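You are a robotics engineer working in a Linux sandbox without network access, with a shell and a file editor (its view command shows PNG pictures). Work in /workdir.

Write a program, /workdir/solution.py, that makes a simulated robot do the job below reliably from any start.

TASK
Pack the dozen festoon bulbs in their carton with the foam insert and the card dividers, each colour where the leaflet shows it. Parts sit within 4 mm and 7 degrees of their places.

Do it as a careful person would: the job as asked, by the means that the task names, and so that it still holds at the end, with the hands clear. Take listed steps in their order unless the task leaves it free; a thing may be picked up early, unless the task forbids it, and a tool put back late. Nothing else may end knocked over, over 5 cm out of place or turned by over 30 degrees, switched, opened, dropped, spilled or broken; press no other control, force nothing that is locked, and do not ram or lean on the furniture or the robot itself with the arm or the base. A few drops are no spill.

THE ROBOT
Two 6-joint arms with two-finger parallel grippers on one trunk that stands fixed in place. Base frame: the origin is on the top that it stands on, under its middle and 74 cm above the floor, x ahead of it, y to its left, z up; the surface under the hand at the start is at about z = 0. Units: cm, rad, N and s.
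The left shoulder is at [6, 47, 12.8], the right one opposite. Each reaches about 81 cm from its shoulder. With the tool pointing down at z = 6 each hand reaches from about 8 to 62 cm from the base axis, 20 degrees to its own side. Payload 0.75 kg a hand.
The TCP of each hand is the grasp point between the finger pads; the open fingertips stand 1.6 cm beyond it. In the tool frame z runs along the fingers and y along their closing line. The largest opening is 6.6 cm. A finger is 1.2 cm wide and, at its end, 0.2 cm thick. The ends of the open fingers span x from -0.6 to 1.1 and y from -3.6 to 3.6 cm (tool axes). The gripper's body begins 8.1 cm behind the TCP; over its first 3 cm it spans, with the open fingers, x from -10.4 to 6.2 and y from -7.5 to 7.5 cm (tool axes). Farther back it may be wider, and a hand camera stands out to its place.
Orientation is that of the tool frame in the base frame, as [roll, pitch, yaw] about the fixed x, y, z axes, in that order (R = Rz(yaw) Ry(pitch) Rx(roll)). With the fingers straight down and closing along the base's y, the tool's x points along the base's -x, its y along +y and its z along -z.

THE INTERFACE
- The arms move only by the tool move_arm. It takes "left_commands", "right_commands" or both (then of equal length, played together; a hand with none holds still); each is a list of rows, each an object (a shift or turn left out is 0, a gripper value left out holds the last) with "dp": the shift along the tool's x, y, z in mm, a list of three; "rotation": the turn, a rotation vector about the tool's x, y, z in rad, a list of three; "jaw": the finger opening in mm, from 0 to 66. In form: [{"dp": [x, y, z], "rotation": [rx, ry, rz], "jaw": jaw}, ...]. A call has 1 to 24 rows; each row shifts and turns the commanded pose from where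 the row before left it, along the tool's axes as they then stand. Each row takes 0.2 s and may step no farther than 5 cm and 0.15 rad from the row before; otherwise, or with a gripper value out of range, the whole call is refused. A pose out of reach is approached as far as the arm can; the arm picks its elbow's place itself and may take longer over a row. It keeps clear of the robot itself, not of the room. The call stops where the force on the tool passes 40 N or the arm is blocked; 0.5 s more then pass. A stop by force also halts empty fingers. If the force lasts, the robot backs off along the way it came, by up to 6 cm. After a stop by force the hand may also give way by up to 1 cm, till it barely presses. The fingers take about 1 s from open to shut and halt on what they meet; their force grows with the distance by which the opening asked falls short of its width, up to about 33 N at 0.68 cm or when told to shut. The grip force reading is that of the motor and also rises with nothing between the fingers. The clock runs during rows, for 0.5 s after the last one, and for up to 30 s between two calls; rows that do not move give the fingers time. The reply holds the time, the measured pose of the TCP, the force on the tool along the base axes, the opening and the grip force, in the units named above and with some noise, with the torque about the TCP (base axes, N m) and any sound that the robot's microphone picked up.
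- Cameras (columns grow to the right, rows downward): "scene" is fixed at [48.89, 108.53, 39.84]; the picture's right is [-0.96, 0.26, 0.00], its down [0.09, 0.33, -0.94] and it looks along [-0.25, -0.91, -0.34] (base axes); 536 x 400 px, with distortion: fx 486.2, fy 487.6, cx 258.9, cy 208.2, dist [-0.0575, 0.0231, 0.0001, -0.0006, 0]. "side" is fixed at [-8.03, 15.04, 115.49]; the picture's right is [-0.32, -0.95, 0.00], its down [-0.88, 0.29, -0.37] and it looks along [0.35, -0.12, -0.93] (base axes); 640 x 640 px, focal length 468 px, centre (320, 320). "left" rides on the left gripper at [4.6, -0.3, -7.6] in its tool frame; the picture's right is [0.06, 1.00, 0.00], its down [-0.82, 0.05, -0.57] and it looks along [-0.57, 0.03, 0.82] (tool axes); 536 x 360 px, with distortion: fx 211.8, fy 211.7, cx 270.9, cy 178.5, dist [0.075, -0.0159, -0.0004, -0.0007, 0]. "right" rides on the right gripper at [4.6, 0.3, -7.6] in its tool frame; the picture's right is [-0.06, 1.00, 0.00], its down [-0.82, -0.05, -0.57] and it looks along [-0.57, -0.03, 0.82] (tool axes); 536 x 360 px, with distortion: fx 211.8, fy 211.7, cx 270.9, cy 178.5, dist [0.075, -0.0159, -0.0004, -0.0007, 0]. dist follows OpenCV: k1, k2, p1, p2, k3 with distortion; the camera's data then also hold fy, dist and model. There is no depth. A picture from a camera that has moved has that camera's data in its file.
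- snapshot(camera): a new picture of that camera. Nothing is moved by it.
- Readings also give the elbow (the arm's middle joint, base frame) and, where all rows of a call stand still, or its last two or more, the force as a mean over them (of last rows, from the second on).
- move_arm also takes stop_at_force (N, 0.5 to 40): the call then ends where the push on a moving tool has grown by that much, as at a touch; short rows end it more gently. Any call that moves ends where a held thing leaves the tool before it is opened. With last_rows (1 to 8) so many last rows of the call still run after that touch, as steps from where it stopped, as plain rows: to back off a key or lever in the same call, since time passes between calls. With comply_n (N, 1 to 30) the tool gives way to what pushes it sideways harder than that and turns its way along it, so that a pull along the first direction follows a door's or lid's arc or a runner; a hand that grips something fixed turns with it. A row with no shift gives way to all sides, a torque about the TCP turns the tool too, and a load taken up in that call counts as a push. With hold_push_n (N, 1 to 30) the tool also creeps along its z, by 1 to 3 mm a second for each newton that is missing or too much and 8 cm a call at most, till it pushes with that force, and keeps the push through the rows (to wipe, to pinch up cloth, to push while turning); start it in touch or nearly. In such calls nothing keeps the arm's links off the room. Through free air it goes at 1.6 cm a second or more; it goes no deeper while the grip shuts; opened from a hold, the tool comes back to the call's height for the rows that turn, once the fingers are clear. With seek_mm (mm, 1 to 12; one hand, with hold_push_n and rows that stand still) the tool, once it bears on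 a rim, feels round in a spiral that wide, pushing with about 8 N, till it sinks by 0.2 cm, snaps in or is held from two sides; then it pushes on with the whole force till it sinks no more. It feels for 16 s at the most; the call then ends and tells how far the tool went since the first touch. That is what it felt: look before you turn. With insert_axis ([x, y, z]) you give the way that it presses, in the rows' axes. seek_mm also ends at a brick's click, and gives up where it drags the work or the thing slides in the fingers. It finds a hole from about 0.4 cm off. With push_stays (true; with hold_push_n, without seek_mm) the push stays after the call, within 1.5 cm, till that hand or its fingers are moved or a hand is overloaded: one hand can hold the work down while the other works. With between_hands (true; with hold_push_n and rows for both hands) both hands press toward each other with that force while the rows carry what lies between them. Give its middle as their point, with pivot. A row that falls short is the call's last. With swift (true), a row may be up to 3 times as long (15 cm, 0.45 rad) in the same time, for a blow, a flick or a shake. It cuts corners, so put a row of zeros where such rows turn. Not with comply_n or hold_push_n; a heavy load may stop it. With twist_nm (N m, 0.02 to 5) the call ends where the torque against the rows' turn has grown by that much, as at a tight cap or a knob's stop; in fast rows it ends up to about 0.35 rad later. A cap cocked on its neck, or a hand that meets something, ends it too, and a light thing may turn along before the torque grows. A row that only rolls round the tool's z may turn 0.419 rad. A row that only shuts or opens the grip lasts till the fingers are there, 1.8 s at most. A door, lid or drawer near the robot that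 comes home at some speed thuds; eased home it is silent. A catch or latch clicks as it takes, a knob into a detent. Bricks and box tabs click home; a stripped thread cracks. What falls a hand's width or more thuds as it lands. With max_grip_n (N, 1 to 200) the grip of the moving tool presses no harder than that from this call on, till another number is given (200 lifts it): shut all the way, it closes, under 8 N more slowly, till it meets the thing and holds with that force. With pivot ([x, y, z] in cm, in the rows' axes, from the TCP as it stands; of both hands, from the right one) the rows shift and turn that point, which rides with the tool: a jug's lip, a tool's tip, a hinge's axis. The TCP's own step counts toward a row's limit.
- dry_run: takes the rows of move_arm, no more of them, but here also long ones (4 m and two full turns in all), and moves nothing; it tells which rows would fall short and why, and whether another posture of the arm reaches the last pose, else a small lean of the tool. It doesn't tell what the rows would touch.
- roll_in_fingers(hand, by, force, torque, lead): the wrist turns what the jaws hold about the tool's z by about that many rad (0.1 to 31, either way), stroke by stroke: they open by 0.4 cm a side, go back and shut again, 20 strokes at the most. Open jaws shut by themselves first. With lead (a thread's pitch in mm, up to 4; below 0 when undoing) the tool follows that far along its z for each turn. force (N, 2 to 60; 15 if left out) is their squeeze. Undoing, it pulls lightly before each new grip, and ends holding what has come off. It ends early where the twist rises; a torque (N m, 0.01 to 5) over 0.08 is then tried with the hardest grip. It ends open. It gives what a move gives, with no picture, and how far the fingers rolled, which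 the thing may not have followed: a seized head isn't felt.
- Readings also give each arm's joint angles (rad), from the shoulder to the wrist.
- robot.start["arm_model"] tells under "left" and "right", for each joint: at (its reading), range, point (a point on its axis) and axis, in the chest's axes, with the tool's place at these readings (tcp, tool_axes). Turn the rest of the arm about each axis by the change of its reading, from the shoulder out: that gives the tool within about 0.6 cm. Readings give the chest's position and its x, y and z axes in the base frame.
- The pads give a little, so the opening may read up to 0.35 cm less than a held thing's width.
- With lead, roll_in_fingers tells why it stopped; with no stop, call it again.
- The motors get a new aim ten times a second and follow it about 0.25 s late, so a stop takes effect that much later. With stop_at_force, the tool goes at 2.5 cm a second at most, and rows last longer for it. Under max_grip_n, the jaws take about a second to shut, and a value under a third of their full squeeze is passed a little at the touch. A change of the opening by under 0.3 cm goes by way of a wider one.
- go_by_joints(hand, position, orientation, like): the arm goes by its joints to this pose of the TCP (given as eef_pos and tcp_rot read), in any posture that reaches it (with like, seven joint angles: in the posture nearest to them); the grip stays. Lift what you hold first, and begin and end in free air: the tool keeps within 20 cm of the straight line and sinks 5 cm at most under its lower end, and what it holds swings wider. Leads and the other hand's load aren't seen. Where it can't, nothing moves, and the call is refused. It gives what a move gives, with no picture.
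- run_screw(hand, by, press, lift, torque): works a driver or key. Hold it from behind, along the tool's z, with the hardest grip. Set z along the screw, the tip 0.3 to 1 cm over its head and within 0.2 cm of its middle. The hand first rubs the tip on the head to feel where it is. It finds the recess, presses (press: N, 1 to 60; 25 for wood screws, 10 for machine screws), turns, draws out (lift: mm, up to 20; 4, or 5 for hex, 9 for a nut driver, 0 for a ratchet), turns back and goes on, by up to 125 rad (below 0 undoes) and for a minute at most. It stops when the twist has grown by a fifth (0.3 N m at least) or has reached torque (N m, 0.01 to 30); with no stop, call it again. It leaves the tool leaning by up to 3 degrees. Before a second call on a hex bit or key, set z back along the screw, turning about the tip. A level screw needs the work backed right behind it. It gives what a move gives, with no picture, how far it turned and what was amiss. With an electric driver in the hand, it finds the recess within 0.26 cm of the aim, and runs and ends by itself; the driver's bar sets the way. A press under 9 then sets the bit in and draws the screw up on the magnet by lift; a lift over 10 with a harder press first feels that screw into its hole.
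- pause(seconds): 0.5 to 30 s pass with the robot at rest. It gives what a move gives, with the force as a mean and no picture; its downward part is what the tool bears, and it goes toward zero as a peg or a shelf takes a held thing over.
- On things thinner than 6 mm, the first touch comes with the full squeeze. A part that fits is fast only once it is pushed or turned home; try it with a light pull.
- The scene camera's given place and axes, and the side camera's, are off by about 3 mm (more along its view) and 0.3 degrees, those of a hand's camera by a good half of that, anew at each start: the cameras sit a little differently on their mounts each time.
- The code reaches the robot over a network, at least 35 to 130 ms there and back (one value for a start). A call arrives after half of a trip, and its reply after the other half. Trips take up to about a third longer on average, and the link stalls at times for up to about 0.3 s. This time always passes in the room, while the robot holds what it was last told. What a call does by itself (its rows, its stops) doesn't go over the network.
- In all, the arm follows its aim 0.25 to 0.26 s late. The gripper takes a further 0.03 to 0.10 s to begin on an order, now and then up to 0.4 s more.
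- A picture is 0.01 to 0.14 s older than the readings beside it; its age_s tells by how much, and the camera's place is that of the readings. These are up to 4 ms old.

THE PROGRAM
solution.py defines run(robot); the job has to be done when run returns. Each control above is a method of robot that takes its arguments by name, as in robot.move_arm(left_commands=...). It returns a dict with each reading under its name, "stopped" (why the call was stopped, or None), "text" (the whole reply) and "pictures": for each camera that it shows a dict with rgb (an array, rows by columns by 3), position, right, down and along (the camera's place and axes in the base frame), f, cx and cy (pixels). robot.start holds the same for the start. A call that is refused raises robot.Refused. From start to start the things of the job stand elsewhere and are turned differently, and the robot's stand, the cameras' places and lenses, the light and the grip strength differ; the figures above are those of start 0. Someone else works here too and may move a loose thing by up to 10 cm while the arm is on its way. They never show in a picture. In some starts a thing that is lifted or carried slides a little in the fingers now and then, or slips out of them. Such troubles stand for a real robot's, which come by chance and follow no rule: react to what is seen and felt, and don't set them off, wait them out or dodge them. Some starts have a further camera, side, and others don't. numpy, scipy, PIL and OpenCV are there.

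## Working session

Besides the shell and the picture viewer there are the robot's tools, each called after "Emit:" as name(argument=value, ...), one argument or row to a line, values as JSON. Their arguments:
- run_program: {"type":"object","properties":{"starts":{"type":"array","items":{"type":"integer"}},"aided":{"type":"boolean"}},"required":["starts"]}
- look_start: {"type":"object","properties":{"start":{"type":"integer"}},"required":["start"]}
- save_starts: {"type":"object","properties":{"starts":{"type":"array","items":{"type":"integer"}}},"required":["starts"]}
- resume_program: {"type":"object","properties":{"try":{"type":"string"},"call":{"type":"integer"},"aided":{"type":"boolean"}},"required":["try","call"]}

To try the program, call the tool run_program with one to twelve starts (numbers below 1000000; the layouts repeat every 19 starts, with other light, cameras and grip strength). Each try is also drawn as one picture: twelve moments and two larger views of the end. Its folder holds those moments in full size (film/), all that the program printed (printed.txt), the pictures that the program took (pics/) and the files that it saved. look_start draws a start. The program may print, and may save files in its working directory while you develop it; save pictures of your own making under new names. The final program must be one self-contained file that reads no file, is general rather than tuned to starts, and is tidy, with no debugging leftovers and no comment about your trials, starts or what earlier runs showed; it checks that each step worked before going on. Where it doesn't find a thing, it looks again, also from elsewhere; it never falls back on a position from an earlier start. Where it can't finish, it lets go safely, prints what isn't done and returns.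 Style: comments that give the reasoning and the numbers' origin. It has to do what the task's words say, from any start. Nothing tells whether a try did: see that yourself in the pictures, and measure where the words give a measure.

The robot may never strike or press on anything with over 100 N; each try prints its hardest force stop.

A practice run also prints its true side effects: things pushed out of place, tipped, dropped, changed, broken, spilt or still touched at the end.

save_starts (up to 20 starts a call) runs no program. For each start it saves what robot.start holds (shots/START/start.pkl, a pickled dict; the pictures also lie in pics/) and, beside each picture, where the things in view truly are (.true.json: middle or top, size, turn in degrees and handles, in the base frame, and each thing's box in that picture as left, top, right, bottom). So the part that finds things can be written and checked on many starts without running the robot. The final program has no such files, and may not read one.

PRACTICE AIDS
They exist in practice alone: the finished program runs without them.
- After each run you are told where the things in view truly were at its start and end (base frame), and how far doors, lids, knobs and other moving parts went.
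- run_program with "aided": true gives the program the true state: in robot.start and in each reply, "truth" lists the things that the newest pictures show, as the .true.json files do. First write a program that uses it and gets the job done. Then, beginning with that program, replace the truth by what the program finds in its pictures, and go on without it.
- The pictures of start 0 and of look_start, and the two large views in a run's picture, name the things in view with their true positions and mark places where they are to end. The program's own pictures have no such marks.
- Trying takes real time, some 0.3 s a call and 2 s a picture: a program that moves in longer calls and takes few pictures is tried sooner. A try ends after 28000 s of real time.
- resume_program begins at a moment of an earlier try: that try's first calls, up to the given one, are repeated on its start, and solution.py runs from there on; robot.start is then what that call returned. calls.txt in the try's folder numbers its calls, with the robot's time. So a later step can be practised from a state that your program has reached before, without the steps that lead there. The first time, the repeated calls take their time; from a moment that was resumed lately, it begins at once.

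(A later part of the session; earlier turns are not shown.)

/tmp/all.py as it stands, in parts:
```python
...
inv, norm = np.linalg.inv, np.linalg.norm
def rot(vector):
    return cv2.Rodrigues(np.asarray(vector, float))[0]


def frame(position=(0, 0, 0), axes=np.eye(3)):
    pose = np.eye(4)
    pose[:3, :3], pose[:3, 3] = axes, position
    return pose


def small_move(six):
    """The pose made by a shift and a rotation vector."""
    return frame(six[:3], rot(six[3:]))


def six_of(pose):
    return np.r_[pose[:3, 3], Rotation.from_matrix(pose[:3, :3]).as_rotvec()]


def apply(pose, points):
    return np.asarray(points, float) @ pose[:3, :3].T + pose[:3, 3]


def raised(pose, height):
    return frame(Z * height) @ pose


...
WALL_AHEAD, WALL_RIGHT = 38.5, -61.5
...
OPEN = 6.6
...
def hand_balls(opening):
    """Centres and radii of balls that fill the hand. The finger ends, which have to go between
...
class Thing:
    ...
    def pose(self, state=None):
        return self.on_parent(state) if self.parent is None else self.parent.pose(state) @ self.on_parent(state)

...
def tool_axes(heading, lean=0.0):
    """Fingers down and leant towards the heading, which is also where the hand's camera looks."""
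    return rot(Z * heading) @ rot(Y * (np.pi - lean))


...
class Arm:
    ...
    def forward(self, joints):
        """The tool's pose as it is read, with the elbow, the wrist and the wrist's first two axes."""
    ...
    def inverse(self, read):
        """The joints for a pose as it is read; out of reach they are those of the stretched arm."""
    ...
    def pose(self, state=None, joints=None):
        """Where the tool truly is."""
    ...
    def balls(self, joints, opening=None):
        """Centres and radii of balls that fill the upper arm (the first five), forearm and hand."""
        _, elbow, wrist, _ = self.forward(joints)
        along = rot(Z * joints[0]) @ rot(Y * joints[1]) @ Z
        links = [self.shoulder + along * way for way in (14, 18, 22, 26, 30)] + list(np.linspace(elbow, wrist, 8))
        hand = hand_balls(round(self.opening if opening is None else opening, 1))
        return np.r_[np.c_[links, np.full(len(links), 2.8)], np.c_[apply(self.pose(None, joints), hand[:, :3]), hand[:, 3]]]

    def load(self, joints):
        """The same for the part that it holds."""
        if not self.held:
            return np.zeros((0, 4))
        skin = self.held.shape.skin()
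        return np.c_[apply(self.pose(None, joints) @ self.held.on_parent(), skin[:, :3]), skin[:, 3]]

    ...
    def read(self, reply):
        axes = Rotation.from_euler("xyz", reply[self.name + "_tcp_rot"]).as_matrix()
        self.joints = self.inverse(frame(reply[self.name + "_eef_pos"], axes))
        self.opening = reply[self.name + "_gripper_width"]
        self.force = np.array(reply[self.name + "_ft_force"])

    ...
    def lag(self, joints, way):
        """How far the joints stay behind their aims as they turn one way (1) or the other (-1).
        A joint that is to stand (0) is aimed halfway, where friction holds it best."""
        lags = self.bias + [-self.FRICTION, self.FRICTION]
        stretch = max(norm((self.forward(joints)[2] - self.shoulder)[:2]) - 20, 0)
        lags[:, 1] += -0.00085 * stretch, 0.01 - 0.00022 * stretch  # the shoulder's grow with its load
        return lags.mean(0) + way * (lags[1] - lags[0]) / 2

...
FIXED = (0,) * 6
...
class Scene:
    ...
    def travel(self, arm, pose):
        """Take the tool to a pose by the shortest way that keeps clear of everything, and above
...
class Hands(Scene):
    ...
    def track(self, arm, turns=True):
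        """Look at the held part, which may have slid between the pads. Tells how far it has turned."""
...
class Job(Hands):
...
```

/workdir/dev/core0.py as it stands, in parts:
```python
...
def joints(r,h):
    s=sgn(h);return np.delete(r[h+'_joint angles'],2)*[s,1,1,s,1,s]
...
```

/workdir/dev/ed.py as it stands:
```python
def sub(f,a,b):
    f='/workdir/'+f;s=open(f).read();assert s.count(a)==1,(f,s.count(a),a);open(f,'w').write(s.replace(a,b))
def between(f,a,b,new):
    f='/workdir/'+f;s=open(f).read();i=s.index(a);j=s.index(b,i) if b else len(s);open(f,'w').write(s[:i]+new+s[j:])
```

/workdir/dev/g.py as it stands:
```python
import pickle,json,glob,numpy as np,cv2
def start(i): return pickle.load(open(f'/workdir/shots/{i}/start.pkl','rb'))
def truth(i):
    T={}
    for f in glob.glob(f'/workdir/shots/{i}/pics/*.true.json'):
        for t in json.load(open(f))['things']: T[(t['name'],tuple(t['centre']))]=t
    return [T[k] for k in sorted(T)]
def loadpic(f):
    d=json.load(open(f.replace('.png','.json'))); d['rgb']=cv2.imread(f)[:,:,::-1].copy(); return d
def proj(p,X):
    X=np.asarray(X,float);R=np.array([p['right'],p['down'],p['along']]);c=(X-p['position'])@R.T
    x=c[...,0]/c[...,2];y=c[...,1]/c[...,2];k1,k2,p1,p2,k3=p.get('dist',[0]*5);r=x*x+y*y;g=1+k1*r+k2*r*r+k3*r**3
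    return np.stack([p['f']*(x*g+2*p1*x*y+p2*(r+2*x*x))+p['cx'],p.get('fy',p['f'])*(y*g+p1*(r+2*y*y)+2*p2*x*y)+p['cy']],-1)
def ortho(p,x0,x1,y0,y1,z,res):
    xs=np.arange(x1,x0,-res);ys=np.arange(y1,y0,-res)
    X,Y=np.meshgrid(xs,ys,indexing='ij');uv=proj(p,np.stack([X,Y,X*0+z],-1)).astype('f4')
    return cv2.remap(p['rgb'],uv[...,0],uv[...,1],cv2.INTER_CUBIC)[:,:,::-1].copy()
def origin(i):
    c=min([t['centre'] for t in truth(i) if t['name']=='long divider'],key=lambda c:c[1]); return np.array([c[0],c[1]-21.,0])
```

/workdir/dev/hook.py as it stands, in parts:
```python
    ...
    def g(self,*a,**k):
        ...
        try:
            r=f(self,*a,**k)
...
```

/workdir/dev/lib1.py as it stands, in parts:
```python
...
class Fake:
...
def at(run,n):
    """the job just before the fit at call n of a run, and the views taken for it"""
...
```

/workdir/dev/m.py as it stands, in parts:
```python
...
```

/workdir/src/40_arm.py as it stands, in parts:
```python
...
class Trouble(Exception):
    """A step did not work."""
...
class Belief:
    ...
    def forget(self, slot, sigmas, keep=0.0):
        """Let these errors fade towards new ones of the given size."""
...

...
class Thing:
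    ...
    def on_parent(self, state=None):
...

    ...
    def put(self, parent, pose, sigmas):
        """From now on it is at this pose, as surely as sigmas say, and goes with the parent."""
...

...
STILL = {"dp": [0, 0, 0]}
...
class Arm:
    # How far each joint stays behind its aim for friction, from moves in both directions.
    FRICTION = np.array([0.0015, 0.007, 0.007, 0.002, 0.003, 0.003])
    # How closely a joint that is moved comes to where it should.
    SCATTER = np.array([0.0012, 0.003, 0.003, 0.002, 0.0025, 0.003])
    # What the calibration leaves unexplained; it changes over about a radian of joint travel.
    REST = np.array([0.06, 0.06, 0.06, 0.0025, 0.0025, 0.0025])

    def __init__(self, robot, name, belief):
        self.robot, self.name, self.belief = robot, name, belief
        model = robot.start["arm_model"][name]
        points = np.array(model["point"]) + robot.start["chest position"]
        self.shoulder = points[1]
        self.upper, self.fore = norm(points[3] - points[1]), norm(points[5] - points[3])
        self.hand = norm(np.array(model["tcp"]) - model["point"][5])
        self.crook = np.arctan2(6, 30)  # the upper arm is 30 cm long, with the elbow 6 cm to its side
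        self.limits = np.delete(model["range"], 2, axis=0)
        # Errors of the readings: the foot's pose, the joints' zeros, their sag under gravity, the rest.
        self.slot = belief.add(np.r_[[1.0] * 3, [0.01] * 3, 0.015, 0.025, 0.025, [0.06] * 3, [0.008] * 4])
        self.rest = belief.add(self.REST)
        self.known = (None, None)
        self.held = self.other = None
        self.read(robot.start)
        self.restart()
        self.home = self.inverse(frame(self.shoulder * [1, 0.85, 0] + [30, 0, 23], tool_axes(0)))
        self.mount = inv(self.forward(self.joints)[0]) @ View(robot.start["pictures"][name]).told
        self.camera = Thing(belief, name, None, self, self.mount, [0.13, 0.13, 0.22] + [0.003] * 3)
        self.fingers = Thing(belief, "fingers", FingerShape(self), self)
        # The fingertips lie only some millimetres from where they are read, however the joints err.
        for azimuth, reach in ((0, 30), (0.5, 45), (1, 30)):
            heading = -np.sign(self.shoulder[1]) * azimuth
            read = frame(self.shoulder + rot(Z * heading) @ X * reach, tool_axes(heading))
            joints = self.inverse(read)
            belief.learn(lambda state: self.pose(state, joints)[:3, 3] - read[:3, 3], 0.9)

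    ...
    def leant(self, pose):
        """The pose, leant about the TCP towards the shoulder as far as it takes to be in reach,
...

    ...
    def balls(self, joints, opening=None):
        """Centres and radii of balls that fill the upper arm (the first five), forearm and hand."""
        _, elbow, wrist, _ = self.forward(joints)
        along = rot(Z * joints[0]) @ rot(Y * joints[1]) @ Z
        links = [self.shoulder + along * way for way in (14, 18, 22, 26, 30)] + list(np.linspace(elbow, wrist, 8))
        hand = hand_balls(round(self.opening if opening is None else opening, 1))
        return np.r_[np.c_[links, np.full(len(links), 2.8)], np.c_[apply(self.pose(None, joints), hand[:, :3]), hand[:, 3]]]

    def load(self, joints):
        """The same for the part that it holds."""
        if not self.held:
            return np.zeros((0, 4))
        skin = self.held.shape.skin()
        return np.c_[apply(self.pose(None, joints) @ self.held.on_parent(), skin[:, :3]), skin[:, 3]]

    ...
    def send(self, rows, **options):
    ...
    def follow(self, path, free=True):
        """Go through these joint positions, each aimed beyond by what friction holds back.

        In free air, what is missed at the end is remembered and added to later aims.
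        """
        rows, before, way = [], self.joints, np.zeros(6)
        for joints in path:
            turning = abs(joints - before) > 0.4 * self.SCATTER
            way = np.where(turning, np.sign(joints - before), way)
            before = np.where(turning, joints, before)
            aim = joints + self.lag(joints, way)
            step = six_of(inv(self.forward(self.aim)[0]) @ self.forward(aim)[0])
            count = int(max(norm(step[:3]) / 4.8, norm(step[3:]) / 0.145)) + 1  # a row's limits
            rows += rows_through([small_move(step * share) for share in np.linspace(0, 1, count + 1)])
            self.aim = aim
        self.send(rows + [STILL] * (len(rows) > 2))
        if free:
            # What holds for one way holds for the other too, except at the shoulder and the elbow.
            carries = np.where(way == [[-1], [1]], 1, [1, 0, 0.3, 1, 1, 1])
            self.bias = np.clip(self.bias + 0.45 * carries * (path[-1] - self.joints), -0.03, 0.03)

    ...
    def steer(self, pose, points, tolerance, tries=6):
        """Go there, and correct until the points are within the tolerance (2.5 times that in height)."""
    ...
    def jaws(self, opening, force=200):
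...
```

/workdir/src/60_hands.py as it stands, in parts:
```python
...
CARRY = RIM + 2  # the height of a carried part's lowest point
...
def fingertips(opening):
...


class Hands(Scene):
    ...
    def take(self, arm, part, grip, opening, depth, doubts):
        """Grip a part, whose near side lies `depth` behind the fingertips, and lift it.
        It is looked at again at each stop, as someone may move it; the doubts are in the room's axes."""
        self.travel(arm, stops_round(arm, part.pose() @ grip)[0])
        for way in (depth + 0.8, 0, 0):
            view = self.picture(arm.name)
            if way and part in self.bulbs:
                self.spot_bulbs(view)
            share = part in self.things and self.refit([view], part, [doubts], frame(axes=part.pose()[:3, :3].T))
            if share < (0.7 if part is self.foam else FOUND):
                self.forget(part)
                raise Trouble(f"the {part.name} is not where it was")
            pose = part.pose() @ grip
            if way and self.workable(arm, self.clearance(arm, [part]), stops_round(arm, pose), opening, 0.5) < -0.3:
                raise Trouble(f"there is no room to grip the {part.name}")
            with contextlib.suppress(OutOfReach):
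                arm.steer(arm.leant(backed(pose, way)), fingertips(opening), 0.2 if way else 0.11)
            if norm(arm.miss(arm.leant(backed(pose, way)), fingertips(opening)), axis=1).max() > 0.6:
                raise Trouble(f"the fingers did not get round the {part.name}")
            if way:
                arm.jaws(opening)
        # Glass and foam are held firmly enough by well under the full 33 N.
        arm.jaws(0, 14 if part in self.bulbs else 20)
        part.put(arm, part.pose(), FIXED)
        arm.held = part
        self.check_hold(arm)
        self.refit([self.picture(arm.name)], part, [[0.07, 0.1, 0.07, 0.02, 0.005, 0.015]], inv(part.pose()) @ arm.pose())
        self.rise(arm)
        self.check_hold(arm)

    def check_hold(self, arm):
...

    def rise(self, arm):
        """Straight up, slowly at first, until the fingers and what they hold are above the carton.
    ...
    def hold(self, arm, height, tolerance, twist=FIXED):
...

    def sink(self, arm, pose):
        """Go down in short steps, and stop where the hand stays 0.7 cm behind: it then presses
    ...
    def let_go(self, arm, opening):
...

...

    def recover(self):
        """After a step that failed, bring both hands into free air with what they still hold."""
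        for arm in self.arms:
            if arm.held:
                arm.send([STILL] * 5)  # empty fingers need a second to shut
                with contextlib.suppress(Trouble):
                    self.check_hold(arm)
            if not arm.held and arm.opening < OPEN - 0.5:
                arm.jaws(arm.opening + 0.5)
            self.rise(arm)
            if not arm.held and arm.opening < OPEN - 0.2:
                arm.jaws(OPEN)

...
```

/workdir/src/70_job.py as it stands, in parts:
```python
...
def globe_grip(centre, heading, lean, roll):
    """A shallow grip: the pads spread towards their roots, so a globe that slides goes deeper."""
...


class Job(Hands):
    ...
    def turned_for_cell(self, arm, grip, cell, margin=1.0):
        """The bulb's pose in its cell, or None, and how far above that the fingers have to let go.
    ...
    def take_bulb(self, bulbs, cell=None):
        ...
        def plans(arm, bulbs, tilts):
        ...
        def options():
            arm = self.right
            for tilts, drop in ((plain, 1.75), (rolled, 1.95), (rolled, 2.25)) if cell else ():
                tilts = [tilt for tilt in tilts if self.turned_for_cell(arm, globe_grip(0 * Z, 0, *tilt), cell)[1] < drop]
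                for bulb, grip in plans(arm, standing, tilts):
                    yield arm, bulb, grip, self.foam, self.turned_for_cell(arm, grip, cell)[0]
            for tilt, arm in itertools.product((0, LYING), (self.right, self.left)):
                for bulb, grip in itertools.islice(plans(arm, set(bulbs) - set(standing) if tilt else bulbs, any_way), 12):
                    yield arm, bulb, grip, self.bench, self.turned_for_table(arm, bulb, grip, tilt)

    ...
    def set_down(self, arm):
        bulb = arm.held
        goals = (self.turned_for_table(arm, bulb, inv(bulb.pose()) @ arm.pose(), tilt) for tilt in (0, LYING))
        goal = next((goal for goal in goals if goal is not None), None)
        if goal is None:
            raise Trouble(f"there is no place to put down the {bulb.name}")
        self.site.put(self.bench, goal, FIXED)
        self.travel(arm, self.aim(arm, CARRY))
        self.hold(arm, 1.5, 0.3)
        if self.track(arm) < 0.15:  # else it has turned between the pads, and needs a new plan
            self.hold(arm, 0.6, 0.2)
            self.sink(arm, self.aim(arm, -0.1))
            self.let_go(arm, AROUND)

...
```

```bash
cd /workdir
awk '$1>=648 && $1<=672' runs/019_start29/log.txt | cut -c1-150; echo; awk '$1>=731 && $1<=752' runs/019_start29/log.txt | grep -v " mv " | cut -c1-170
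```

```text
648 jaw [(4.74, 0.1)]
648 > rise right t=1416
649 mv right 7 dq [-0.65 -2.5 7.95 1.43 -3.21 0.65] dp [-0.02 -0.05 -0.09] F [-3.6 -5.9 -4.5] w 4.74
650 mv right 4 dq [-1.77 -21.63 13.59 -1.13 -3.38 -7.29] dp [0.04 -0.2 0.84] F [2.4 4. -1.9] w 4.74
651 jaw [(6.59, 0.1)]
651 > check_bulb yellow bulb t=1421
651 > check_seat yellow bulb 0.7 t=1421
653 FIT le+ri ca80 tr60 lo45 lo23 sh65 sh71 sh50 fo21 ye100 | left -11.37 17.90 21.89 / 179.0 49.4 121.4 d[-0. -0. -0.] 0.0 | yello -6.14 9.02 6.00 / 
653 SEAT yellow bulb 0.10 0.10 0.03 / -0.0 0.0 -0.2
653 > recover t=1424
653 > rise left t=1424
653 > rise right t=1424
654 mv right 1 dq [-0.49 2.73 -14.39 0.84 14.11 0.35] dp [-0.02 -0.07 0.27] F [7.9 14.8 3.5] w 6.59
654 > pack_bulb t=1425
654 > survey t=1425
654 > take_bulb t=1425
654 > watch right 1.0 t=1426
654 > take right red bulb 5.5 3.2 t=1426
654 > travel right t=1426
656 mv right 34 dq [14.13 4.21 -18.67 -29.1 1.96 25.93] dp [0.44 -0.14 0.55] F [5.2 -0.4 2.6] w 6.59
657 FIT ri tr100 re88 | right -4.90 -46.56 15.17 / 179.2 19.2 176.0 d[-0.01 0.01 -0.01] 0.1 | red b -0.69 -47.03 5.20 / 0.0 0.0 -0.4 d[0.31 -0.04 -0.4
658 mv right 7 dq [-2.86 7.62 -9.6 -12.2 0.77 0.54] dp [0.26 -0.25 0.1 ] F [0.8 -1.5 4. ] w 6.59
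659 mv right 1 dq [-2.3 -0.28 -5.9 -2.13 -2.77 -4.7 ] dp [0.24 -0.11 0.23] F [3.4 -0.6 2.2] w 6.59
660 mv right 1 dq [0.91 0.28 -6.5 -8.51 0.18 12.33] dp [0.2 -0.09 0.21] F [3.8 -1. 1.7] w 6.59
661 mv right 1 dq [-2.23 -3.27 -5.39 6.2 2.99 -9.73] dp [0.13 0. 0.25] F [6.1 -1.1 0.6] w 6.59
662 mv right 1 dq [1.35 -0.89 -26.88 -7.07 13.22 10.65] dp [0.65 -0.1 0.83] F [-4.3 1.4 -2. ] w 6.59
663 mv right 1 dq [4.62 -0.39 -16.28 -4.49 1.6 3.55] dp [0.51 0.03 0.55] F [-1.8 0.5 -4.5] w 6.59
663 steer 6 miss [0.55 0.02 0.54] max 0.77 F [-1.8 0.5 -4.5]
663 TROUBLE in take the fingers did not get round the red bulb
663 TROUBLE in take_bulb the fingers did not get round the red bulb
663 TROUBLE in pack_bulb the fingers did not get round the red bulb
663 > recover t=1440
663 > rise left t=1440
663 > rise right t=1440
664 mv right 7 dq [-2.51 1.93 -7.11 4.16 -0.79 -4.66] dp [0.22 -0.03 0.2 ] F [-1. -1.9 -5.3] w 6.59
665 mv right 2 dq [1.12 3.47 -11.29 3. 2.81 -1.42] dp [0.26 0.06 0.29] F [0.1 0.2 -5.4] w 6.59
665 > pack_bulb t=1443
665 > survey t=1443
665 > take_bulb t=1443
665 > watch right 1.0 t=1443
665 > take right red bulb 5.5 3.2 t=1443
665 > travel right t=1443
666 mv right 9 dq [2.81 5.06 1.31 0.83 1.13 -1.19] dp [-0.04 0.08 -0.19] F [-3.8 -1.8 -2.6] w 6.59
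667 FIT ri tr100 re82 | right -3.45 -45.21 15.48 / 179.6 20.4 145.6 d[-0. 0. 0.04] 0.1 | red b -0.76 -47.12 5.25 / 0.0 0.0 -0.5 d[0.26 -0.16 -0.4 ] 0.
668 mv right 7 dq [-3.62 3.11 2.27 -6.53 -0.24 0.97] dp [-0.06 -0.2 -0.14] F [0.9 0.1 4.1] w 6.59
669 mv right 1 dq [-1.06 3.71 -0.71 -1.23 0.45 -0.15] dp [0.01 -0.05 -0.08] F [-0.1 0.2 1.9] w 6.59
669 steer 2 miss [-0.03 -0.05 -0.05] max 0.09 F [-0.1 0.2 1.9]
670 jaw [(5.5, 0.1)]
671 FIT ri tr100 re92 | right -1.81 -46.31 9.68 / 179.8 19.9 145.9 d[0.03 0.03 -0.02] 0.0 | red b -0.76 -47.11 5.30 / 0.0 0.0 -0.5 d[0.01 0.01 0.05] 0
672 mv right 5 dq [-1.57 -7.14 2.79 3.96 5.16 -4.79] dp [-0.17 -0.04 0.09] F [0.7 0.9 2.3] w 5.5

731 > pack_bulb t=1637
731 > set_down right t=1638
731 > travel right t=1638
734 > hold right 1.5 0.3 t=1657
736 steer 2 miss [-0.16 0.16 0.45] max 0.51 F [1.9 -1.3 -5. ]
738 FIT ri+le ca67 tr88 lo56 lo46 sh52 sh65 sh69 bl52 | blue -23.84 -6.52 6.69 / -0.1 -1.7 -44.7 d[0.05 0.01 0.1 ] 0.6
738 FIT ri+le ca67 tr88 lo54 lo46 sh52 sh65 sh69 bl54 | blue -23.84 -6.50 6.73 / -1.4 -1.9 -44.7 d[0.06 0.04 0.13] 1.0
738 TRACK blue bulb 0.52 0.02 0.01 0.01 / -0.2 0.3 -0.1 proud 1.14
738 > hold right 0.6 0.2 t=1668
739 steer 1 miss [-0.04 0.01 0.35] max 0.35 F [1.3 -5.1 2.6]
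739 > sink right t=1671
740 > let_go right 5.5 t=1672
741 jaw [(5.47, 0.1)]
741 > rise right t=1675
744 jaw [(6.59, 0.0)]
744 > recover t=1680
744 > rise left t=1680
744 > rise right t=1680
744 > pack_bulb t=1680
744 > survey t=1680
744 > take_bulb t=1680
744 > watch right 1.0 t=1681
744 > take right blue bulb 5.5 3.2 t=1681
744 > travel right t=1681
748 TROUBLE in take the blue bulb is not where it was
748 TROUBLE in take_bulb the blue bulb is not where it was
748 TROUBLE in pack_bulb the blue bulb is not where it was
748 > recover t=1701
748 > rise left t=1701
748 > rise right t=1701
748 > pack_bulb t=1701
748 > survey t=1701
748 > take_bulb t=1701
748 > watch right 1.0 t=1710
748 > take right blue bulb 5.5 3.2 t=1710
748 > travel right t=1710
751 FIT ri ca66 tr96 lo40 lo41 sh86 sh67 bl77 | right -17.18 -3.98 12.32 / 162.4 16.9 142.4 d[-0.03 0.08 -0.01] 0.1 | blue -13.02 -3.32 2.24 / -0.3 80.1 -58.8 d[0.09 0.04
752 steer 1 miss [-0.05 0.12 -0.02] max 0.14 F [1.4 2.5 2.3]
```

```bash
cd /workdir && cat > /tmp/t.py <<'E'
import pickle,zlib,glob,numpy as np
np.set_printoptions(precision=0,suppress=True,linewidth=170)
for s in (29,43):
    fs=sorted(glob.glob(f'/workdir/runs/019_start{s}/st*.z'),key=lambda f:int(f.split('/st')[-1][:-2]));B=[]
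    for f in fs:
        d=pickle.loads(zlib.decompress(open(f,'rb').read()));n=int(f.split('/st')[-1][:-2]);b=d['arms'][1][2]*1e3
        if n>330: B.append([b.mean(0),(b[1]-b[0])/2])
        if s==29 and 625<n<680: print(n,b.mean(0),(b[1]-b[0])/2)
    B=np.array(B);print(s,'mean',B.mean(0).ravel(),'sd',B.std(0).ravel())
E
python3 /tmp/t.py; cat runs/019_start*/log.txt | awk '$2=="steer"{n[$3]++} END{for(k in n) print k,n[k]}' | sort | tr '\n' ';'
```

```text
627 [  1.   7. -16. -15.   0.   7.] [ 0. -3.  7.  0.  0.  0.]
633 [ 4.  5. -4. -8. -2.  6.] [ 0. -7. -0.  0.  0.  0.]
637 [-0.  4.  7.  1. -6. -3.] [ 0. -7. -1.  0.  0.  0.]
647 [ -3.   2.  14.   5. -12.  -6.] [ 0. -8. -0.  0.  0.  0.]
653 [ -3.  -3.  18.   5. -13.  -9.] [ 0. -3. -2.  0.  0.  0.]
657 [ 3. -2.  8. -8. -6.  3.] [ 0. -5. -8.  0.  0.  0.]
667 [  4.   1. -13. -19.   3.   7.] [ 0. -2. -1.  0.  0.  0.]
671 [  2.   3. -12. -22.   3.   8.] [ 0. -1. -0.  0.  0.  0.]
674 [  1.   0. -12. -19.   5.   4.] [ 0. -1.  0.  0.  0.  0.]
677 [  1.  -0. -12. -22.   5.  10.] [ 0. -1.  0.  0.  0.  0.]
29 mean [-4.  1. -5.  0. -1. -6.  0. -2.  2.  0.  0.  0.] sd [ 5.  4.  6. 12.  5. 10.  0.  2.  3.  0.  0.  0.]
43 mean [ -2. -12.  -3.  -3.   1.   2.   0.  -1.  -1.   0.   0.   0.] sd [2. 3. 4. 5. 4. 5. 0. 2. 2. 0. 0. 0.]
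0 131;1 404;2 233;3 75;4 26;5 13;6 26;
```

```bash
cd /workdir && cat > /tmp/t.py <<'E'
exec(open('/workdir/dev/lib1.py').read())
from scipy.optimize import least_squares
for s in (29,43,40,35):
  d=f'/workdir/runs/019_start{s}';R=Fake(0);R.start=pickle.load(open(d+'/start.pkl','rb'));J=Job(R);rec=pickle.load(open(d+'/rec.pkl','rb'))
  for a in J.arms:
    a.read(R.start);A=a.forward(a.joints)[0];A0=A.copy();D=[]
    for k,kw,r in rec:
        if k!='move_arm' or a.name+'_commands' not in kw: continue
        if r['stopped'] or 'out of reach' in r['text']: break
        Q=[a.inverse(A)]
        for row in kw[a.name+'_commands']: A=A@small_move(np.r_[np.array(row.get('dp',[0,0,0]))/10,row.get('rotation',[0,0,0])]);Q.append(a.inverse(A))
        q0=a.joints;a.read(r)
        if len(Q)>5 and norm(Q[-1]-Q[-2])<1e-9: D.append((A,a.joints,np.sign(Q[-2]-Q[-4])*(abs(Q[-2]-Q[-5])>.01)))
    W=np.array([x[2] for x in D]);lag=np.array([a.lag(q,w) for _,q,w in D])
    f=lambda e:((np.array([a.inverse(A0@small_move(e)@inv(A0)@A)-q for A,q,w in D])-lag)*(W!=0))
    r=least_squares(lambda e:f(e).ravel(),np.zeros(6),loss='soft_l1',f_scale=.004);rms=lambda x:(1e3*np.sqrt((x**2).sum(0)/(W!=0).sum(0))).round(1)
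    print(s,a.name,len(D),rms(f(np.zeros(6))),rms(f(r.x)),r.x,six_of(inv(A0)@frame(A0[:3,3],tool_axes(0)))[3:])
E
OMP_NUM_THREADS=1 timeout 560 python3 /tmp/t.py
```

```text
29 left 52 [5.7 5.3 7.9 6.2 5.4 5.2] [5.2 4.9 6.5 5.7 4.7 5.1] [-0.001 -0.032 -0.115  0.005  0.002 -0.001] [ 0.009 -0.007 -0.002]
29 right 162 [ 9.   6.9 10.5 13.   7.8 13.3] [5.4 7.3 7.7 7.8 6.6 7.6] [ 0.17   0.039 -0.269 -0.007 -0.007  0.002] [-0.011 -0.009  0.002]
43 left 4 [10.6  1.8  6.8  nan  4.5 12.8] [2.1 3.7 1.5 nan 2.2 6.4] [ 0.015  0.117 -0.183  0.011  0.002 -0.003] [ 0.011 -0.007 -0.002]
43 right 143 [21.3 12.5  8.5 14.   9.4 14.8] [25.8  6.6  8.  17.2 11.3 17.4] [ 0.006  0.127  0.349  0.002  0.006 -0.003] [-0.009 -0.005  0.002]
40 left 51 [ 4.5  6.3 10.3  7.2  7.1  5.9] [4.5 3.8 5.2 5.7 5.  6. ] [-0.043 -0.127 -0.093  0.005  0.002 -0.001] [ 0.009 -0.005 -0.   ]
40 right 196 [ 4.3  8.7 15.2 12.5  8.2  7. ] [ 4.8  5.4  8.1 10.2  5.4  6.9] [-0.134  0.087 -0.155 -0.004 -0.005  0.001] [-0.011 -0.009  0.004]
35 left 54 [ 6.6  6.1 10.3 10.9  7.6  8.7] [3.5 3.3 5.2 5.3 4.6 5.2] [ 0.041  0.137 -0.184  0.011  0.002 -0.001] [ 0.011 -0.005 -0.001]
35 right 102 [3.7 6.8 9.  9.8 6.5 8. ] [3.  5.5 7.3 7.2 5.7 5.2] [-0.006  0.037 -0.069 -0.001 -0.004  0.003] [-0.008 -0.009  0.002]/tmp/t.py:16: RuntimeWarning: invalid value encountered in divide
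  r=least_squares(lambda e:f(e).ravel(),np.zeros(6),loss='soft_l1',f_scale=.004);rms=lambda x:(1e3*np.sqrt((x**2).sum(0)/(W!=0).sum(0))).round(1)
```

```bash
cd /workdir && grep -n -B8 -A12 -m1 '!! [^N]' runs/019_start43/log.txt | cut -c1-260; grep -l "left the" runs/*/log.txt; grep -h "!! " runs/0{11,12,13,14,15,19}*/log.txt | grep -v "in reach\|fall short" | cut -d' ' -f2- | cut -c1-150 | sed 's/[0-9.]\+/N/g' | sort | uniq -c | sort -rn | head
```

```text
49-22 FIT le fo98 | left -0.76 42.83 4.88 / -179.8 0.0 171.5 d[0.03 -0. -0.02] 0.0
50-23 mv left 2 dq [0.57 -0.96 4.15 3.37 -6.4 -5.12] dp [-0.01 0.07 -0.07] F [1.9 -0.5 3.1] w 5.51
51-23 steer 1 miss [-0.01 0.07 -0.07] max 0.10 F [1.9 -0.5 3.1]
52-24 FIT le fo96 | left -0.75 42.80 3.07 / -179.8 -0.2 171.4 d[0.02 0. -0.01] 0.1
53-24 steer 0 miss [-0.03 0.04 -0.06] max 0.08 F [1.9 -0.5 3.1]
54-25 jaw [(3.43, 18.0)]
55-26 FIT le fo98 | foam -0.06 48.88 -0.00 / 0.0 0.0 81.5 d[0.11 -0.03 -0.01] 0.1
56-26 > rise left t=101
57:27 !! stopped in row 8 (left hand): the held thing left the tool; the commanded pose is now the measured one ['stopped in row 8 (left hand): the held thing left the tool; the commanded pose is now the measured one']
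58-27 TROUBLE in rise the left arm was stopped: stopped in row 8 (left hand): the held thing left the tool; the commanded pose is now the measured one
59-27 TROUBLE in take the left arm was stopped: stopped in row 8 (left hand): the held thing left the tool; the commanded pose is now the measured one
60-27 TROUBLE in pack_foam the left arm was stopped: stopped in row 8 (left hand): the held thing left the tool; the commanded pose is now the measured one
61-27 > recover t=104
62-29 jaw [(0.59, 0.0)]
63-29 > rise left t=106
64-30 mv left 7 dq [-1.08 -1.78 -3.47 0.72 3.19 0.14] dp [0.05 -0.03 0.15] F [0.1 0.1 -5. ] w 0.59
65-31 mv left 4 dq [-1.55 1.16 -4.53 1.68 -0.89 -1.38] dp [0.14 -0.04 0.1 ] F [0. -0.4 -4.2] w 0.59
66-32 jaw [(6.6, 0.0)]
67-32 > rise right t=111
68-32 > pack_foam t=111
69-32 > find_foam t=111
runs/019_start33/log.txt
runs/019_start43/log.txt
      3 !! None ['the right upper arm leant on something, up to N N', 'hardest press of base, trunk or arm so far: N N', 'stops so far: N']
      2 !! stopped in row N (right hand): the arm was blocked (upper arm on something outside); the commanded pose is now the measured one ['the right upper 
      2 !! None ['the right upper arm leant on something, up to N N']
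      1 !! stopped in row N (right hand): the held thing left the tool; the commanded pose is now the measured one ['stopped in row N (right hand): the held
      1 !! stopped in row N (right hand): the force on the tool passed its limit at N N (the readings are from after the stop); the commanded pose is now the
      1 !! stopped in row N (right hand): the force on the tool passed its limit at N N (the readings are from after the stop); the commanded pose is now th
      1 !! stopped in row N (right hand): the arm was blocked; the commanded pose is now the measured one ['stopped in row N (right hand): the arm was block
      1 !! stopped in row N (left hand): the held thing left the tool; the commanded pose is now the measured one ['stopped in row N (left hand): the held thi
      1 !! None ['heard: thud']grep: runs/012*/log.txt: No such file or directory
grep: runs/013*/log.txt: No such file or directory
grep: runs/015*/log.txt: No such file or directory
```

```bash
cd /workdir && grep -B6 -A3 -m1 'left the tool' runs/019_start33/log.txt | cut -c1-170; grep "leant on\|thud\|passed its\|was blocked" runs/019*/log.txt | cut -c1-140; cat > /tmp/t.py <<'E'
import pickle
r=pickle.load(open('/workdir/runs/019_start43/rec.pkl','rb'))
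for n in range(24,38):
    k,a,x=r[n-1];print(n,k,x.get('clock'),x.get('left_eef_pos'),x.get('left_gripper_width'),[(t['centre'],t.get('turn')) for t in x.get('truth',[]) if 'foam' in t['name']])
E
python3 /tmp/t.py; grep -h "SLID" runs/01[49]*/log.txt | grep -v bulb | cut -c1-90 | head -40
```

```text
522 > recover t=1270
522 > rise left t=1270
523 > rise right t=1274
523 > travel left t=1274
524 mv left 22 dq [-2.91 -0.87 -10.19 13.02 1.75 -4.7 ] dp [0.2 0.13 0.33] F [-5.6 1.2 -4.6] w 6.54
524 > travel right t=1281
525 !! stopped in row 13 (right hand): the held thing left the tool; the commanded pose is now the measured one ['stopped in row 13 (right hand): the held thing left the 
525 TROUBLE in travel the right arm was stopped: stopped in row 13 (right hand): the held thing left the tool; the commanded pose is now the measured one
525 Traceback (most recent call last): File "solution.py", line 1950, in run try: _run(R) ~~~~^^^ File "solution.py", line 1861, in run job.travel(arm, arm.pose(None, arm
525 END robot [-35.7 2.11 0. 0. 0. -0.38]
runs/019_start31/log.txt:486 !! stopped in row 17 (right hand): the arm was blocked; the commanded pose is now the measured one ['stopped in
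runs/019_start31/log.txt:486 TROUBLE in travel the right arm was stopped: stopped in row 17 (right hand): the arm was blocked; the commanded
runs/019_start31/log.txt:486 Traceback (most recent call last): File "solution.py", line 1950, in run try: _run(R) ~~~~^^^ File "solution.py
runs/019_start40/log.txt:521 !! None ['the right upper arm leant on something, up to 19 N']
runs/019_start40/log.txt:523 !! None ['the right upper arm leant on something, up to 22 N']
runs/019_start40/log.txt:965 !! None ['heard: thud']
24 snapshot None None None [([35.9, 47.0, 1.3], None)]
25 move_arm 56.7 [35.28, 40.77, 2.89] 3.43 [([35.9, 46.9, 1.3], None)]
26 snapshot None None None [([35.9, 46.9, 1.3], None)]
27 move_arm 59.7 [35.38, 40.72, 6.97] 0.0 [([35.9, 47.0, 1.3], None)]
28 move_arm 61.3 [35.39, 40.71, 6.98] 0.0 [([35.9, 47.0, 1.3], None)]
29 move_arm 62.6 [35.4, 40.72, 6.98] 0.59 [([35.9, 47.0, 1.3], None)]
30 move_arm 64.8 [35.34, 40.73, 10.84] 0.59 [([35.9, 47.0, 1.3], None)]
31 move_arm 66.5 [35.23, 40.73, 15.42] 0.59 [([35.9, 47.0, 1.3], None)]
32 move_arm 68.4 [35.25, 40.73, 15.57] 6.6 [([35.9, 47.0, 1.3], None)]
33 snapshot None None None [([35.9, 47.0, 1.3], None)]
34 snapshot None None None [([35.9, 47.0, 1.3], None)]
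35 move_arm 70.8 [31.69, 47.13, 21.05] 6.6 [([35.9, 47.0, 1.3], None)]
36 snapshot None None None [([35.9, 47.0, 1.3], None)]
37 move_arm 73.7 [34.88, 40.85, 13.05] 6.6 [([35.9, 47.0, 1.3], None)]
231 SLID short divider 0.84 0.26 0.00 -0.05 / -0.3 0.0 0.1 proud 0.04
54 SLID foam insert 0.50 0.00 0.04 0.03 / 1.7 2.6 -0.4 proud 8.69
74 SLID foam insert 0.45 -0.02 0.04 0.04 / 2.1 3.7 0.0 proud 8.00
94 SLID foam insert 0.46 -0.04 0.05 0.04 / 1.9 3.2 -0.2 proud 8.16
362 SLID short divider 0.75 0.30 -0.01 -0.14 / -0.3 1.7 -0.2 proud 0.41
146 SLID long divider 0.89 0.08 0.03 0.44 / -0.1 3.8 -0.3 proud 8.89
281 SLID short divider 0.74 0.48 0.01 0.45 / -0.2 -0.4 0.0 proud 4.41
313 SLID short divider 0.84 0.25 -0.00 -0.14 / -0.1 1.5 -0.1 proud 0.35
```

```bash
cd /workdir && awk '$1>=517 && $1<=530' runs/019_start40/log.txt | cut -c1-150; cat > /tmp/t.py <<'E'
exec(open('/workdir/dev/lib1.py').read())
r=pickle.load(open('/workdir/runs/019_start40/rec.pkl','rb'))
n0=[n for n in range(521,530) if r[n-1][0]=='snapshot'][0]
J,V=at('019_start40',n0);a=J.right
for n in range(518,536):
    k,_,x=r[n-1]
    if k!='move_arm': continue
    a.read(x);B=a.balls(a.joints)[:13];P=apply(inv(J.bench.pose()),B[:,:3])
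    print(n,a.joints,'wall gaps',(P[3:7,1]-WALL_RIGHT-2.8).round(1),P[4],x['right_elbow'],'leant' in x['text'])
print(J.belief.mean[a.slot],six_of(J.bench.pose()))
E
OMP_NUM_THREADS=1 python3 /tmp/t.py
```

```text
517 !! None ['every row is in reach']
518 !! None ['every row is in reach']
518 > watch right 1.0 t=1194
518 > take right red bulb 5.5 3.2 t=1194
518 > travel right t=1194
520 mv right 24 dq [6.5 2.83 -23.1 -13.35 20.28 9.41] dp [0.16 -0.02 0.6 ] F [4.8 2.8 1. ] w 6.59
521 !! None ['the right upper arm leant on something, up to 19 N']
521 mv right 2 dq [7.44 -7.98 -15.34 -14.94 8.38 10.34] dp [0.19 -0.02 0.62] F [8.5 1.6 1.2] w 6.59
522 FIT ri ca67 tr93 lo83 sh45 sh47 re95 | right -11.06 -39.39 14.87 / 178.8 19.5 -135.0 d[-0.01 -0.03 -0.04] 0.1 | red b -8.58 -37.16 5.92 / 0.0 -0.0
523 !! None ['the right upper arm leant on something, up to 22 N']
523 mv right 6 dq [-13.81 5.84 -7.53 4.11 5.41 -17.85] dp [0.25 -0.16 0.09] F [0.2 -0.3 3.9] w 6.59
524 mv right 1 dq [-6.7 -2.66 -4.66 -2.98 6.32 -4.03] dp [0.12 -0.15 0.17] F [3.8 1.7 1.4] w 6.59
525 mv right 1 dq [2.02 3.49 -2.67 -2.61 -0.18 4.64] dp [0.06 0.04 0. ] F [5. 3.1 0.2] w 6.59
525 steer 3 miss [0.07 0.04 0.06] max 0.11 F [5. 3.1 0.2]
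526 jaw [(5.51, 0.1)]
527 FIT ri ca62 tr91 sh8 re94 | right -9.61 -38.22 10.26 / -179.6 20.9 -133.9 d[0.03 -0. 0.03] 0.1 | red b -8.58 -37.16 5.93 / 0.0 -0.0 -0.2 d[0.01 0.
528 mv right 5 dq [0.07 4.53 -4.4 -8.11 3.38 7.81] dp [0.09 -0.05 -0.01] F [0. 0.3 3.2] w 5.51
528 steer 1 miss [0.09 -0.06 -0.01] max 0.11 F [0. 0.3 3.2]
529 FIT ri ca64 tr81 re83 | right -8.64 -37.07 6.61 / 179.9 20.3 -134.0 d[-0. 0. 0.01] 0.1 | red b -8.55 -37.13 5.85 / 0.0 -0.0 -0.2 d[0.03 0.02 -0.08
530 mv right 1 dq [3.89 -0.64 -1. -10.85 -2.3 16.48] dp [0.07 -0.01 0.04] F [0.3 0.9 3.6] w 5.51
530 steer 1 miss [0.08 -0.01 0.05] max 0.10 F [0.3 0.9 3.6]
519 [ 0.365 -0.465  2.179  0.114  1.252 -0.492] wall gaps [4.5 3.8 5.7 7.2] [-42.924 -54.855  39.609] [-1.58, -49.9, 42.28] False
520 [ 0.362 -0.466  2.18   0.116  1.253 -0.495] wall gaps [4.5 3.9 5.7 7.2] [-42.953 -54.835  39.599] [-1.58, -49.9, 42.28] False
521 [ 0.361 -0.651  2.44   0.187  1.075 -0.496] wall gaps [3.1 2.2 3.9 5.4] [-47.344 -56.465  36.673] [-6.49, -51.7, 40.32] True
523 [ 0.423 -0.526  2.533  0.181  0.833 -0.477] wall gaps [3.3 2.5 4.6 6.2] [-44.095 -56.234  38.739] [-3.0, -51.0, 41.8] True
524 [ 0.419 -0.524  2.537  0.184  0.821 -0.485] wall gaps [3.4 2.5 4.6 6.2] [-44.054 -56.156  38.779] [-3.0, -51.0, 41.8] False
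525 [ 0.409 -0.534  2.54   0.186  0.821 -0.497] wall gaps [3.4 2.6 4.6 6.1] [-44.361 -56.126  38.621] [-3.3, -51.02, 41.7] False
526 [ 0.407 -0.537  2.543  0.188  0.82  -0.502] wall gaps [3.4 2.6 4.6 6.1] [-44.445 -56.126  38.575] [-3.4, -51.01, 41.59] False
528 [ 0.437 -0.388  2.579  0.218  0.647 -0.517] wall gaps [4.5 3.8 6.2 7.6] [-40.639 -54.869  40.566] [0.7, -49.5, 42.8] False
530 [ 0.433 -0.382  2.58   0.223  0.643 -0.528] wall gaps [4.6 3.9 6.3 7.7] [-40.495 -54.755  40.638] [0.89, -49.39, 42.89] False
531 [ 0.432 -0.38   2.582  0.222  0.638 -0.525] wall gaps [4.6 4.  6.3 7.7] [-40.46  -54.725  40.656] [0.88, -49.31, 42.91] False
533 [ 0.434 -0.476  2.515  0.178  0.81  -0.468] wall gaps [3.6 2.9 5.1 6.7] [-42.831 -55.837  39.46 ] [-1.67, -50.61, 42.19] False
534 [ 0.426 -0.56   2.335  0.148  1.078 -0.421] wall gaps [2.9 2.1 4.2 5.9] [-44.852 -56.63   38.224] [-3.89, -51.5, 41.4] False
535 [ 0.572 -0.299  2.043  0.088  1.108 -0.253] wall gaps [4.5 3.8 6.9 9.2] [-37.784 -54.861  41.466] [3.4, -48.69, 43.19] False
[-0.146  0.21   0.076  0.004  0.001  0.001  0.004  0.003 -0.002 -0.012 -0.02   0.006 -0.002 -0.001 -0.     0.005] [36.166  3.184 -0.    -0.     0.     0.003]
```

```bash
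cd /workdir && cat > /tmp/t.py <<'E'
exec(open('/workdir/dev/lib1.py').read())
import re
for d in sorted(glob.glob('/workdir/runs/01[1489]*')):
    try: r=pickle.load(open(d+'/rec.pkl','rb'))
    except Exception: continue
    s=int(d.split('start')[-1]);R=Fake(s%19);J=Job(R);a=J.right;y0=origin(s%19)[1]+3;out=[]
    for n,(k,_,x) in enumerate(r,1):
        if k!='move_arm' or 'right_commands' not in _: continue
        a.read(x);B=a.balls(a.joints)[:13];g=B[:,1]-y0-WALL_RIGHT-2.8
        c='upper arm' in x['text']
        out.append((c,g.min(),n,a.joints[:3].round(2),B[g.argmin(),:3].round(0)))
    if not out: continue
    m=min((o for o in out if not o[0]),key=lambda o:o[1])
    if m[1]<4.5 or any(o[0] for o in out):
        print(d[-11:],y0,'free %.1f'%m[1],*m[2:],*['| HIT %.1f %d %s %s'%o[1:] for o in out if o[0]])
E
OMP_NUM_THREADS=1 python3 /tmp/t.py
```

```text
/011_start0 3.0 free 0.7 626 [ 1.54 -0.27  2.15] [  6. -55.  42.]
/011_start3 -2.0 free 3.8 49 [ 1.2  -0.36  2.04] [  2. -57.  41.]
014_start20 3.0 free 1.4 1037 [ 0.99 -0.3   2.34] [  1. -54.  41.] | HIT 0.0 1021 [ 0.89 -0.38  2.02] [ -1. -56.  41.] | HIT 0.9 1022 [ 0.94 -0.33  2.14] [  0. -55.  41.] | HIT -0.4 1038 [ 0.99 -0.37  2.16] [  0. -56.  41.] | HIT 13.3 1039 [0.97 0.41 1.2 ] [  9. -42.  26.]
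014_start24 -2.0 free -1.5 491 [ 1.44 -0.54  2.36] [  4. -62.  39.]
014_start27 -7.0 free 4.3 63 [ 1.15 -0.55  2.18] [ -0. -61.  38.]
014_start32 -2.0 free -1.8 428 [ 1.32 -0.56  2.37] [  2. -63.  38.] | HIT -1.9 427 [ 1.32 -0.56  2.38] [  2. -63.  38.]
019_start28 -2.0 free 2.4 342 [ 1.45 -0.39  2.31] [  5. -58.  41.]
019_start29 -2.0 free -0.1 776 [ 1.31 -0.5   2.32] [  2. -61.  39.]
019_start30 3.0 free 4.3 19 [ 0.62 -0.26  2.13] [ -0. -51.  42.]
019_start31 3.0 free 3.0 65 [ 1.08 -0.22  1.96] [  3. -53.  42.]
019_start33 -2.0 free 3.0 76 [ 1.27 -0.38  2.06] [  3. -58.  41.]
019_start34 -7.0 free 4.5 62 [ 1.18 -0.54  2.17] [  0. -61.  39.]
019_start35 -2.0 free 0.1 491 [ 1.04 -0.55  2.37] [ -2. -61.  38.]
019_start40 3.0 free 0.5 866 [ 1.16 -0.3   2.12] [  2. -55.  41.] | HIT 2.3 521 [ 0.36 -0.65  2.44] [-11. -53.  37.] | HIT 2.5 523 [ 0.42 -0.53  2.53] [ -8. -53.  39.]
019_start43 -2.0 free 0.6 745 [ 1.72 -0.46  2.3 ] [  8. -60.  40.]
019_start51 -2.0 free 2.9 67 [ 1.22 -0.39  2.06] [  2. -58.  41.]
```

```bash
cd /workdir
cat > /tmp/e.py <<'E'
exec(open('/workdir/dev/ed.py').read())
between('src/40_arm.py','''        along = rot(Z * joints[0]) @ rot(Y * joints[1]) @ Z''','    def load(','''        upper = apply(frame(self.shoulder, rot(Z * joints[0]) @ rot(Y * joints[1])), self.UPPER[:, :3])
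        hand = hand_balls(round(self.opening if opening is None else opening, 1))
        return np.c_[np.r_[upper, np.linspace(elbow, wrist, 8), apply(self.pose(None, joints), hand[:, :3])],
                     np.r_[self.UPPER[:, 3], [2.8] * 8, hand[:, 3]]]

''')
sub('src/40_arm.py','''    REST = np.array([0.06, 0.06, 0.06, 0.0025, 0.0025, 0.0025])
''','''    REST = np.array([0.06, 0.06, 0.06, 0.0025, 0.0025, 0.0025])
    # Balls that fill the upper arm. Its wide end comes close to a wall, so that has 1.2 cm to spare.
    UPPER = np.array([[0, 0, 14, 2.8], [0, 0, 18, 2.8], [0, 0, 22, 2.8], [4, -3, 30, 4.7], [4, 3, 30, 4.7]])
''')
sub('src/40_arm.py','''            # What holds for one way holds for the other too, except at the shoulder and the elbow.
            carries = np.where(way == [[-1], [1]], 1, [1, 0, 0.3, 1, 1, 1])''','''            # What holds for one way holds for the other too; at the shoulder and the elbow only in part.
            carries = np.where(way == [[-1], [1]], 1, [1, 0.3, 0.75, 1, 1, 1])''')
sub('src/40_arm.py','''        self.held = self.other = None
''','''        self.held = self.gripped_at = self.other = None
''')
sub('src/60_hands.py','''        arm.held = part
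        self.check_hold(arm)
''','''        arm.held, arm.gripped_at = part, arm.pose()
        self.check_hold(arm)
''')
between('src/60_hands.py','    def recover(',None,'''    def put_back(self, arm):
        """Leave the held part where it was taken."""
        part = arm.held
        self.site.put(self.bench, arm.gripped_at @ part.on_parent(), FIXED)
        self.travel(arm, arm.leant(raised(arm.gripped_at, CARRY)))
        arm.steer(arm.leant(raised(arm.gripped_at, 4.5)), fingertips(0), 0.15)
        self.sink(arm, arm.gripped_at)
        self.let_go(arm, part.shape.thickness + 0.6)
        self.forget(part)

    def recover(self, unload=False):
        """After a step that failed, bring both hands into free air, with or without what they hold."""
        for arm in self.arms:
            if arm.held:
                arm.send([STILL] * 5)  # empty fingers need a second to shut
                with contextlib.suppress(Trouble):
                    self.check_hold(arm)
            if not arm.held and arm.opening < OPEN - 0.5:
                arm.jaws(arm.opening + 0.5)
            with contextlib.suppress(OutOfReach):  # the next way is planned from wherever it got
                self.rise(arm)
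            if arm.held and unload:
                self.put_back(arm)
            if not arm.held and arm.opening < OPEN - 0.2:
                arm.jaws(OPEN)

    def persist(self, step, *details, tries=15):
        """Repeat a step until it gives a result. Every fifth try begins with a new grip."""
        for count in range(tries):
            try:
                self.recover(unload=count % 5 == 0)
                result = step(*details)
                if result:
                    return result
            except (Trouble, self.robot.Refused) as trouble:
                print(f"Trying again: {trouble}.")
        return None
''')
sub('src/70_job.py','''        if goal is None:
            raise Trouble(f"there is no place to put down the {bulb.name}")
''','''        if goal is None:
            self.put_back(arm)
            return
''')
sub('src/70_job.py','''            for tilts, drop in ((plain, 1.75), (rolled, 1.95), (rolled, 2.25)) if cell else ():
                tilts = [tilt for tilt in tilts if self.turned_for_cell(arm, globe_grip(0 * Z, 0, *tilt), cell)[1] < drop]
                for bulb, grip in plans(arm, standing, tilts):
                    yield arm, bulb, grip, self.foam, self.turned_for_cell(arm, grip, cell)[0]
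''','''            for tilts, drop, margin in ((plain, 1.75, 1), (rolled, 1.95, 1), (rolled, 2.25, 0.8)) if cell else ():
                tilts = [tilt for tilt in tilts if self.turned_for_cell(arm, globe_grip(0 * Z, 0, *tilt), cell, margin)[1] < drop]
                for bulb, grip in plans(arm, standing, tilts):
                    yield arm, bulb, grip, self.foam, self.turned_for_cell(arm, grip, cell, margin)[0]
''')
E
python3 /tmp/e.py; grep -n "self.spot_leaflet(views)" -B2 -A4 src/70_job.py
```

```text
42-            self.spot_bench(views)
43-            if self.best_of(functools.partial(trial, order) for order in (views, views[::-1])) > 0.55:
44:                self.spot_leaflet(views)
45-                return
46-            self.belief.mean, self.belief.cov = (array.copy() for array in fresh)
47-        raise Trouble("the carton was not found")
48-
```

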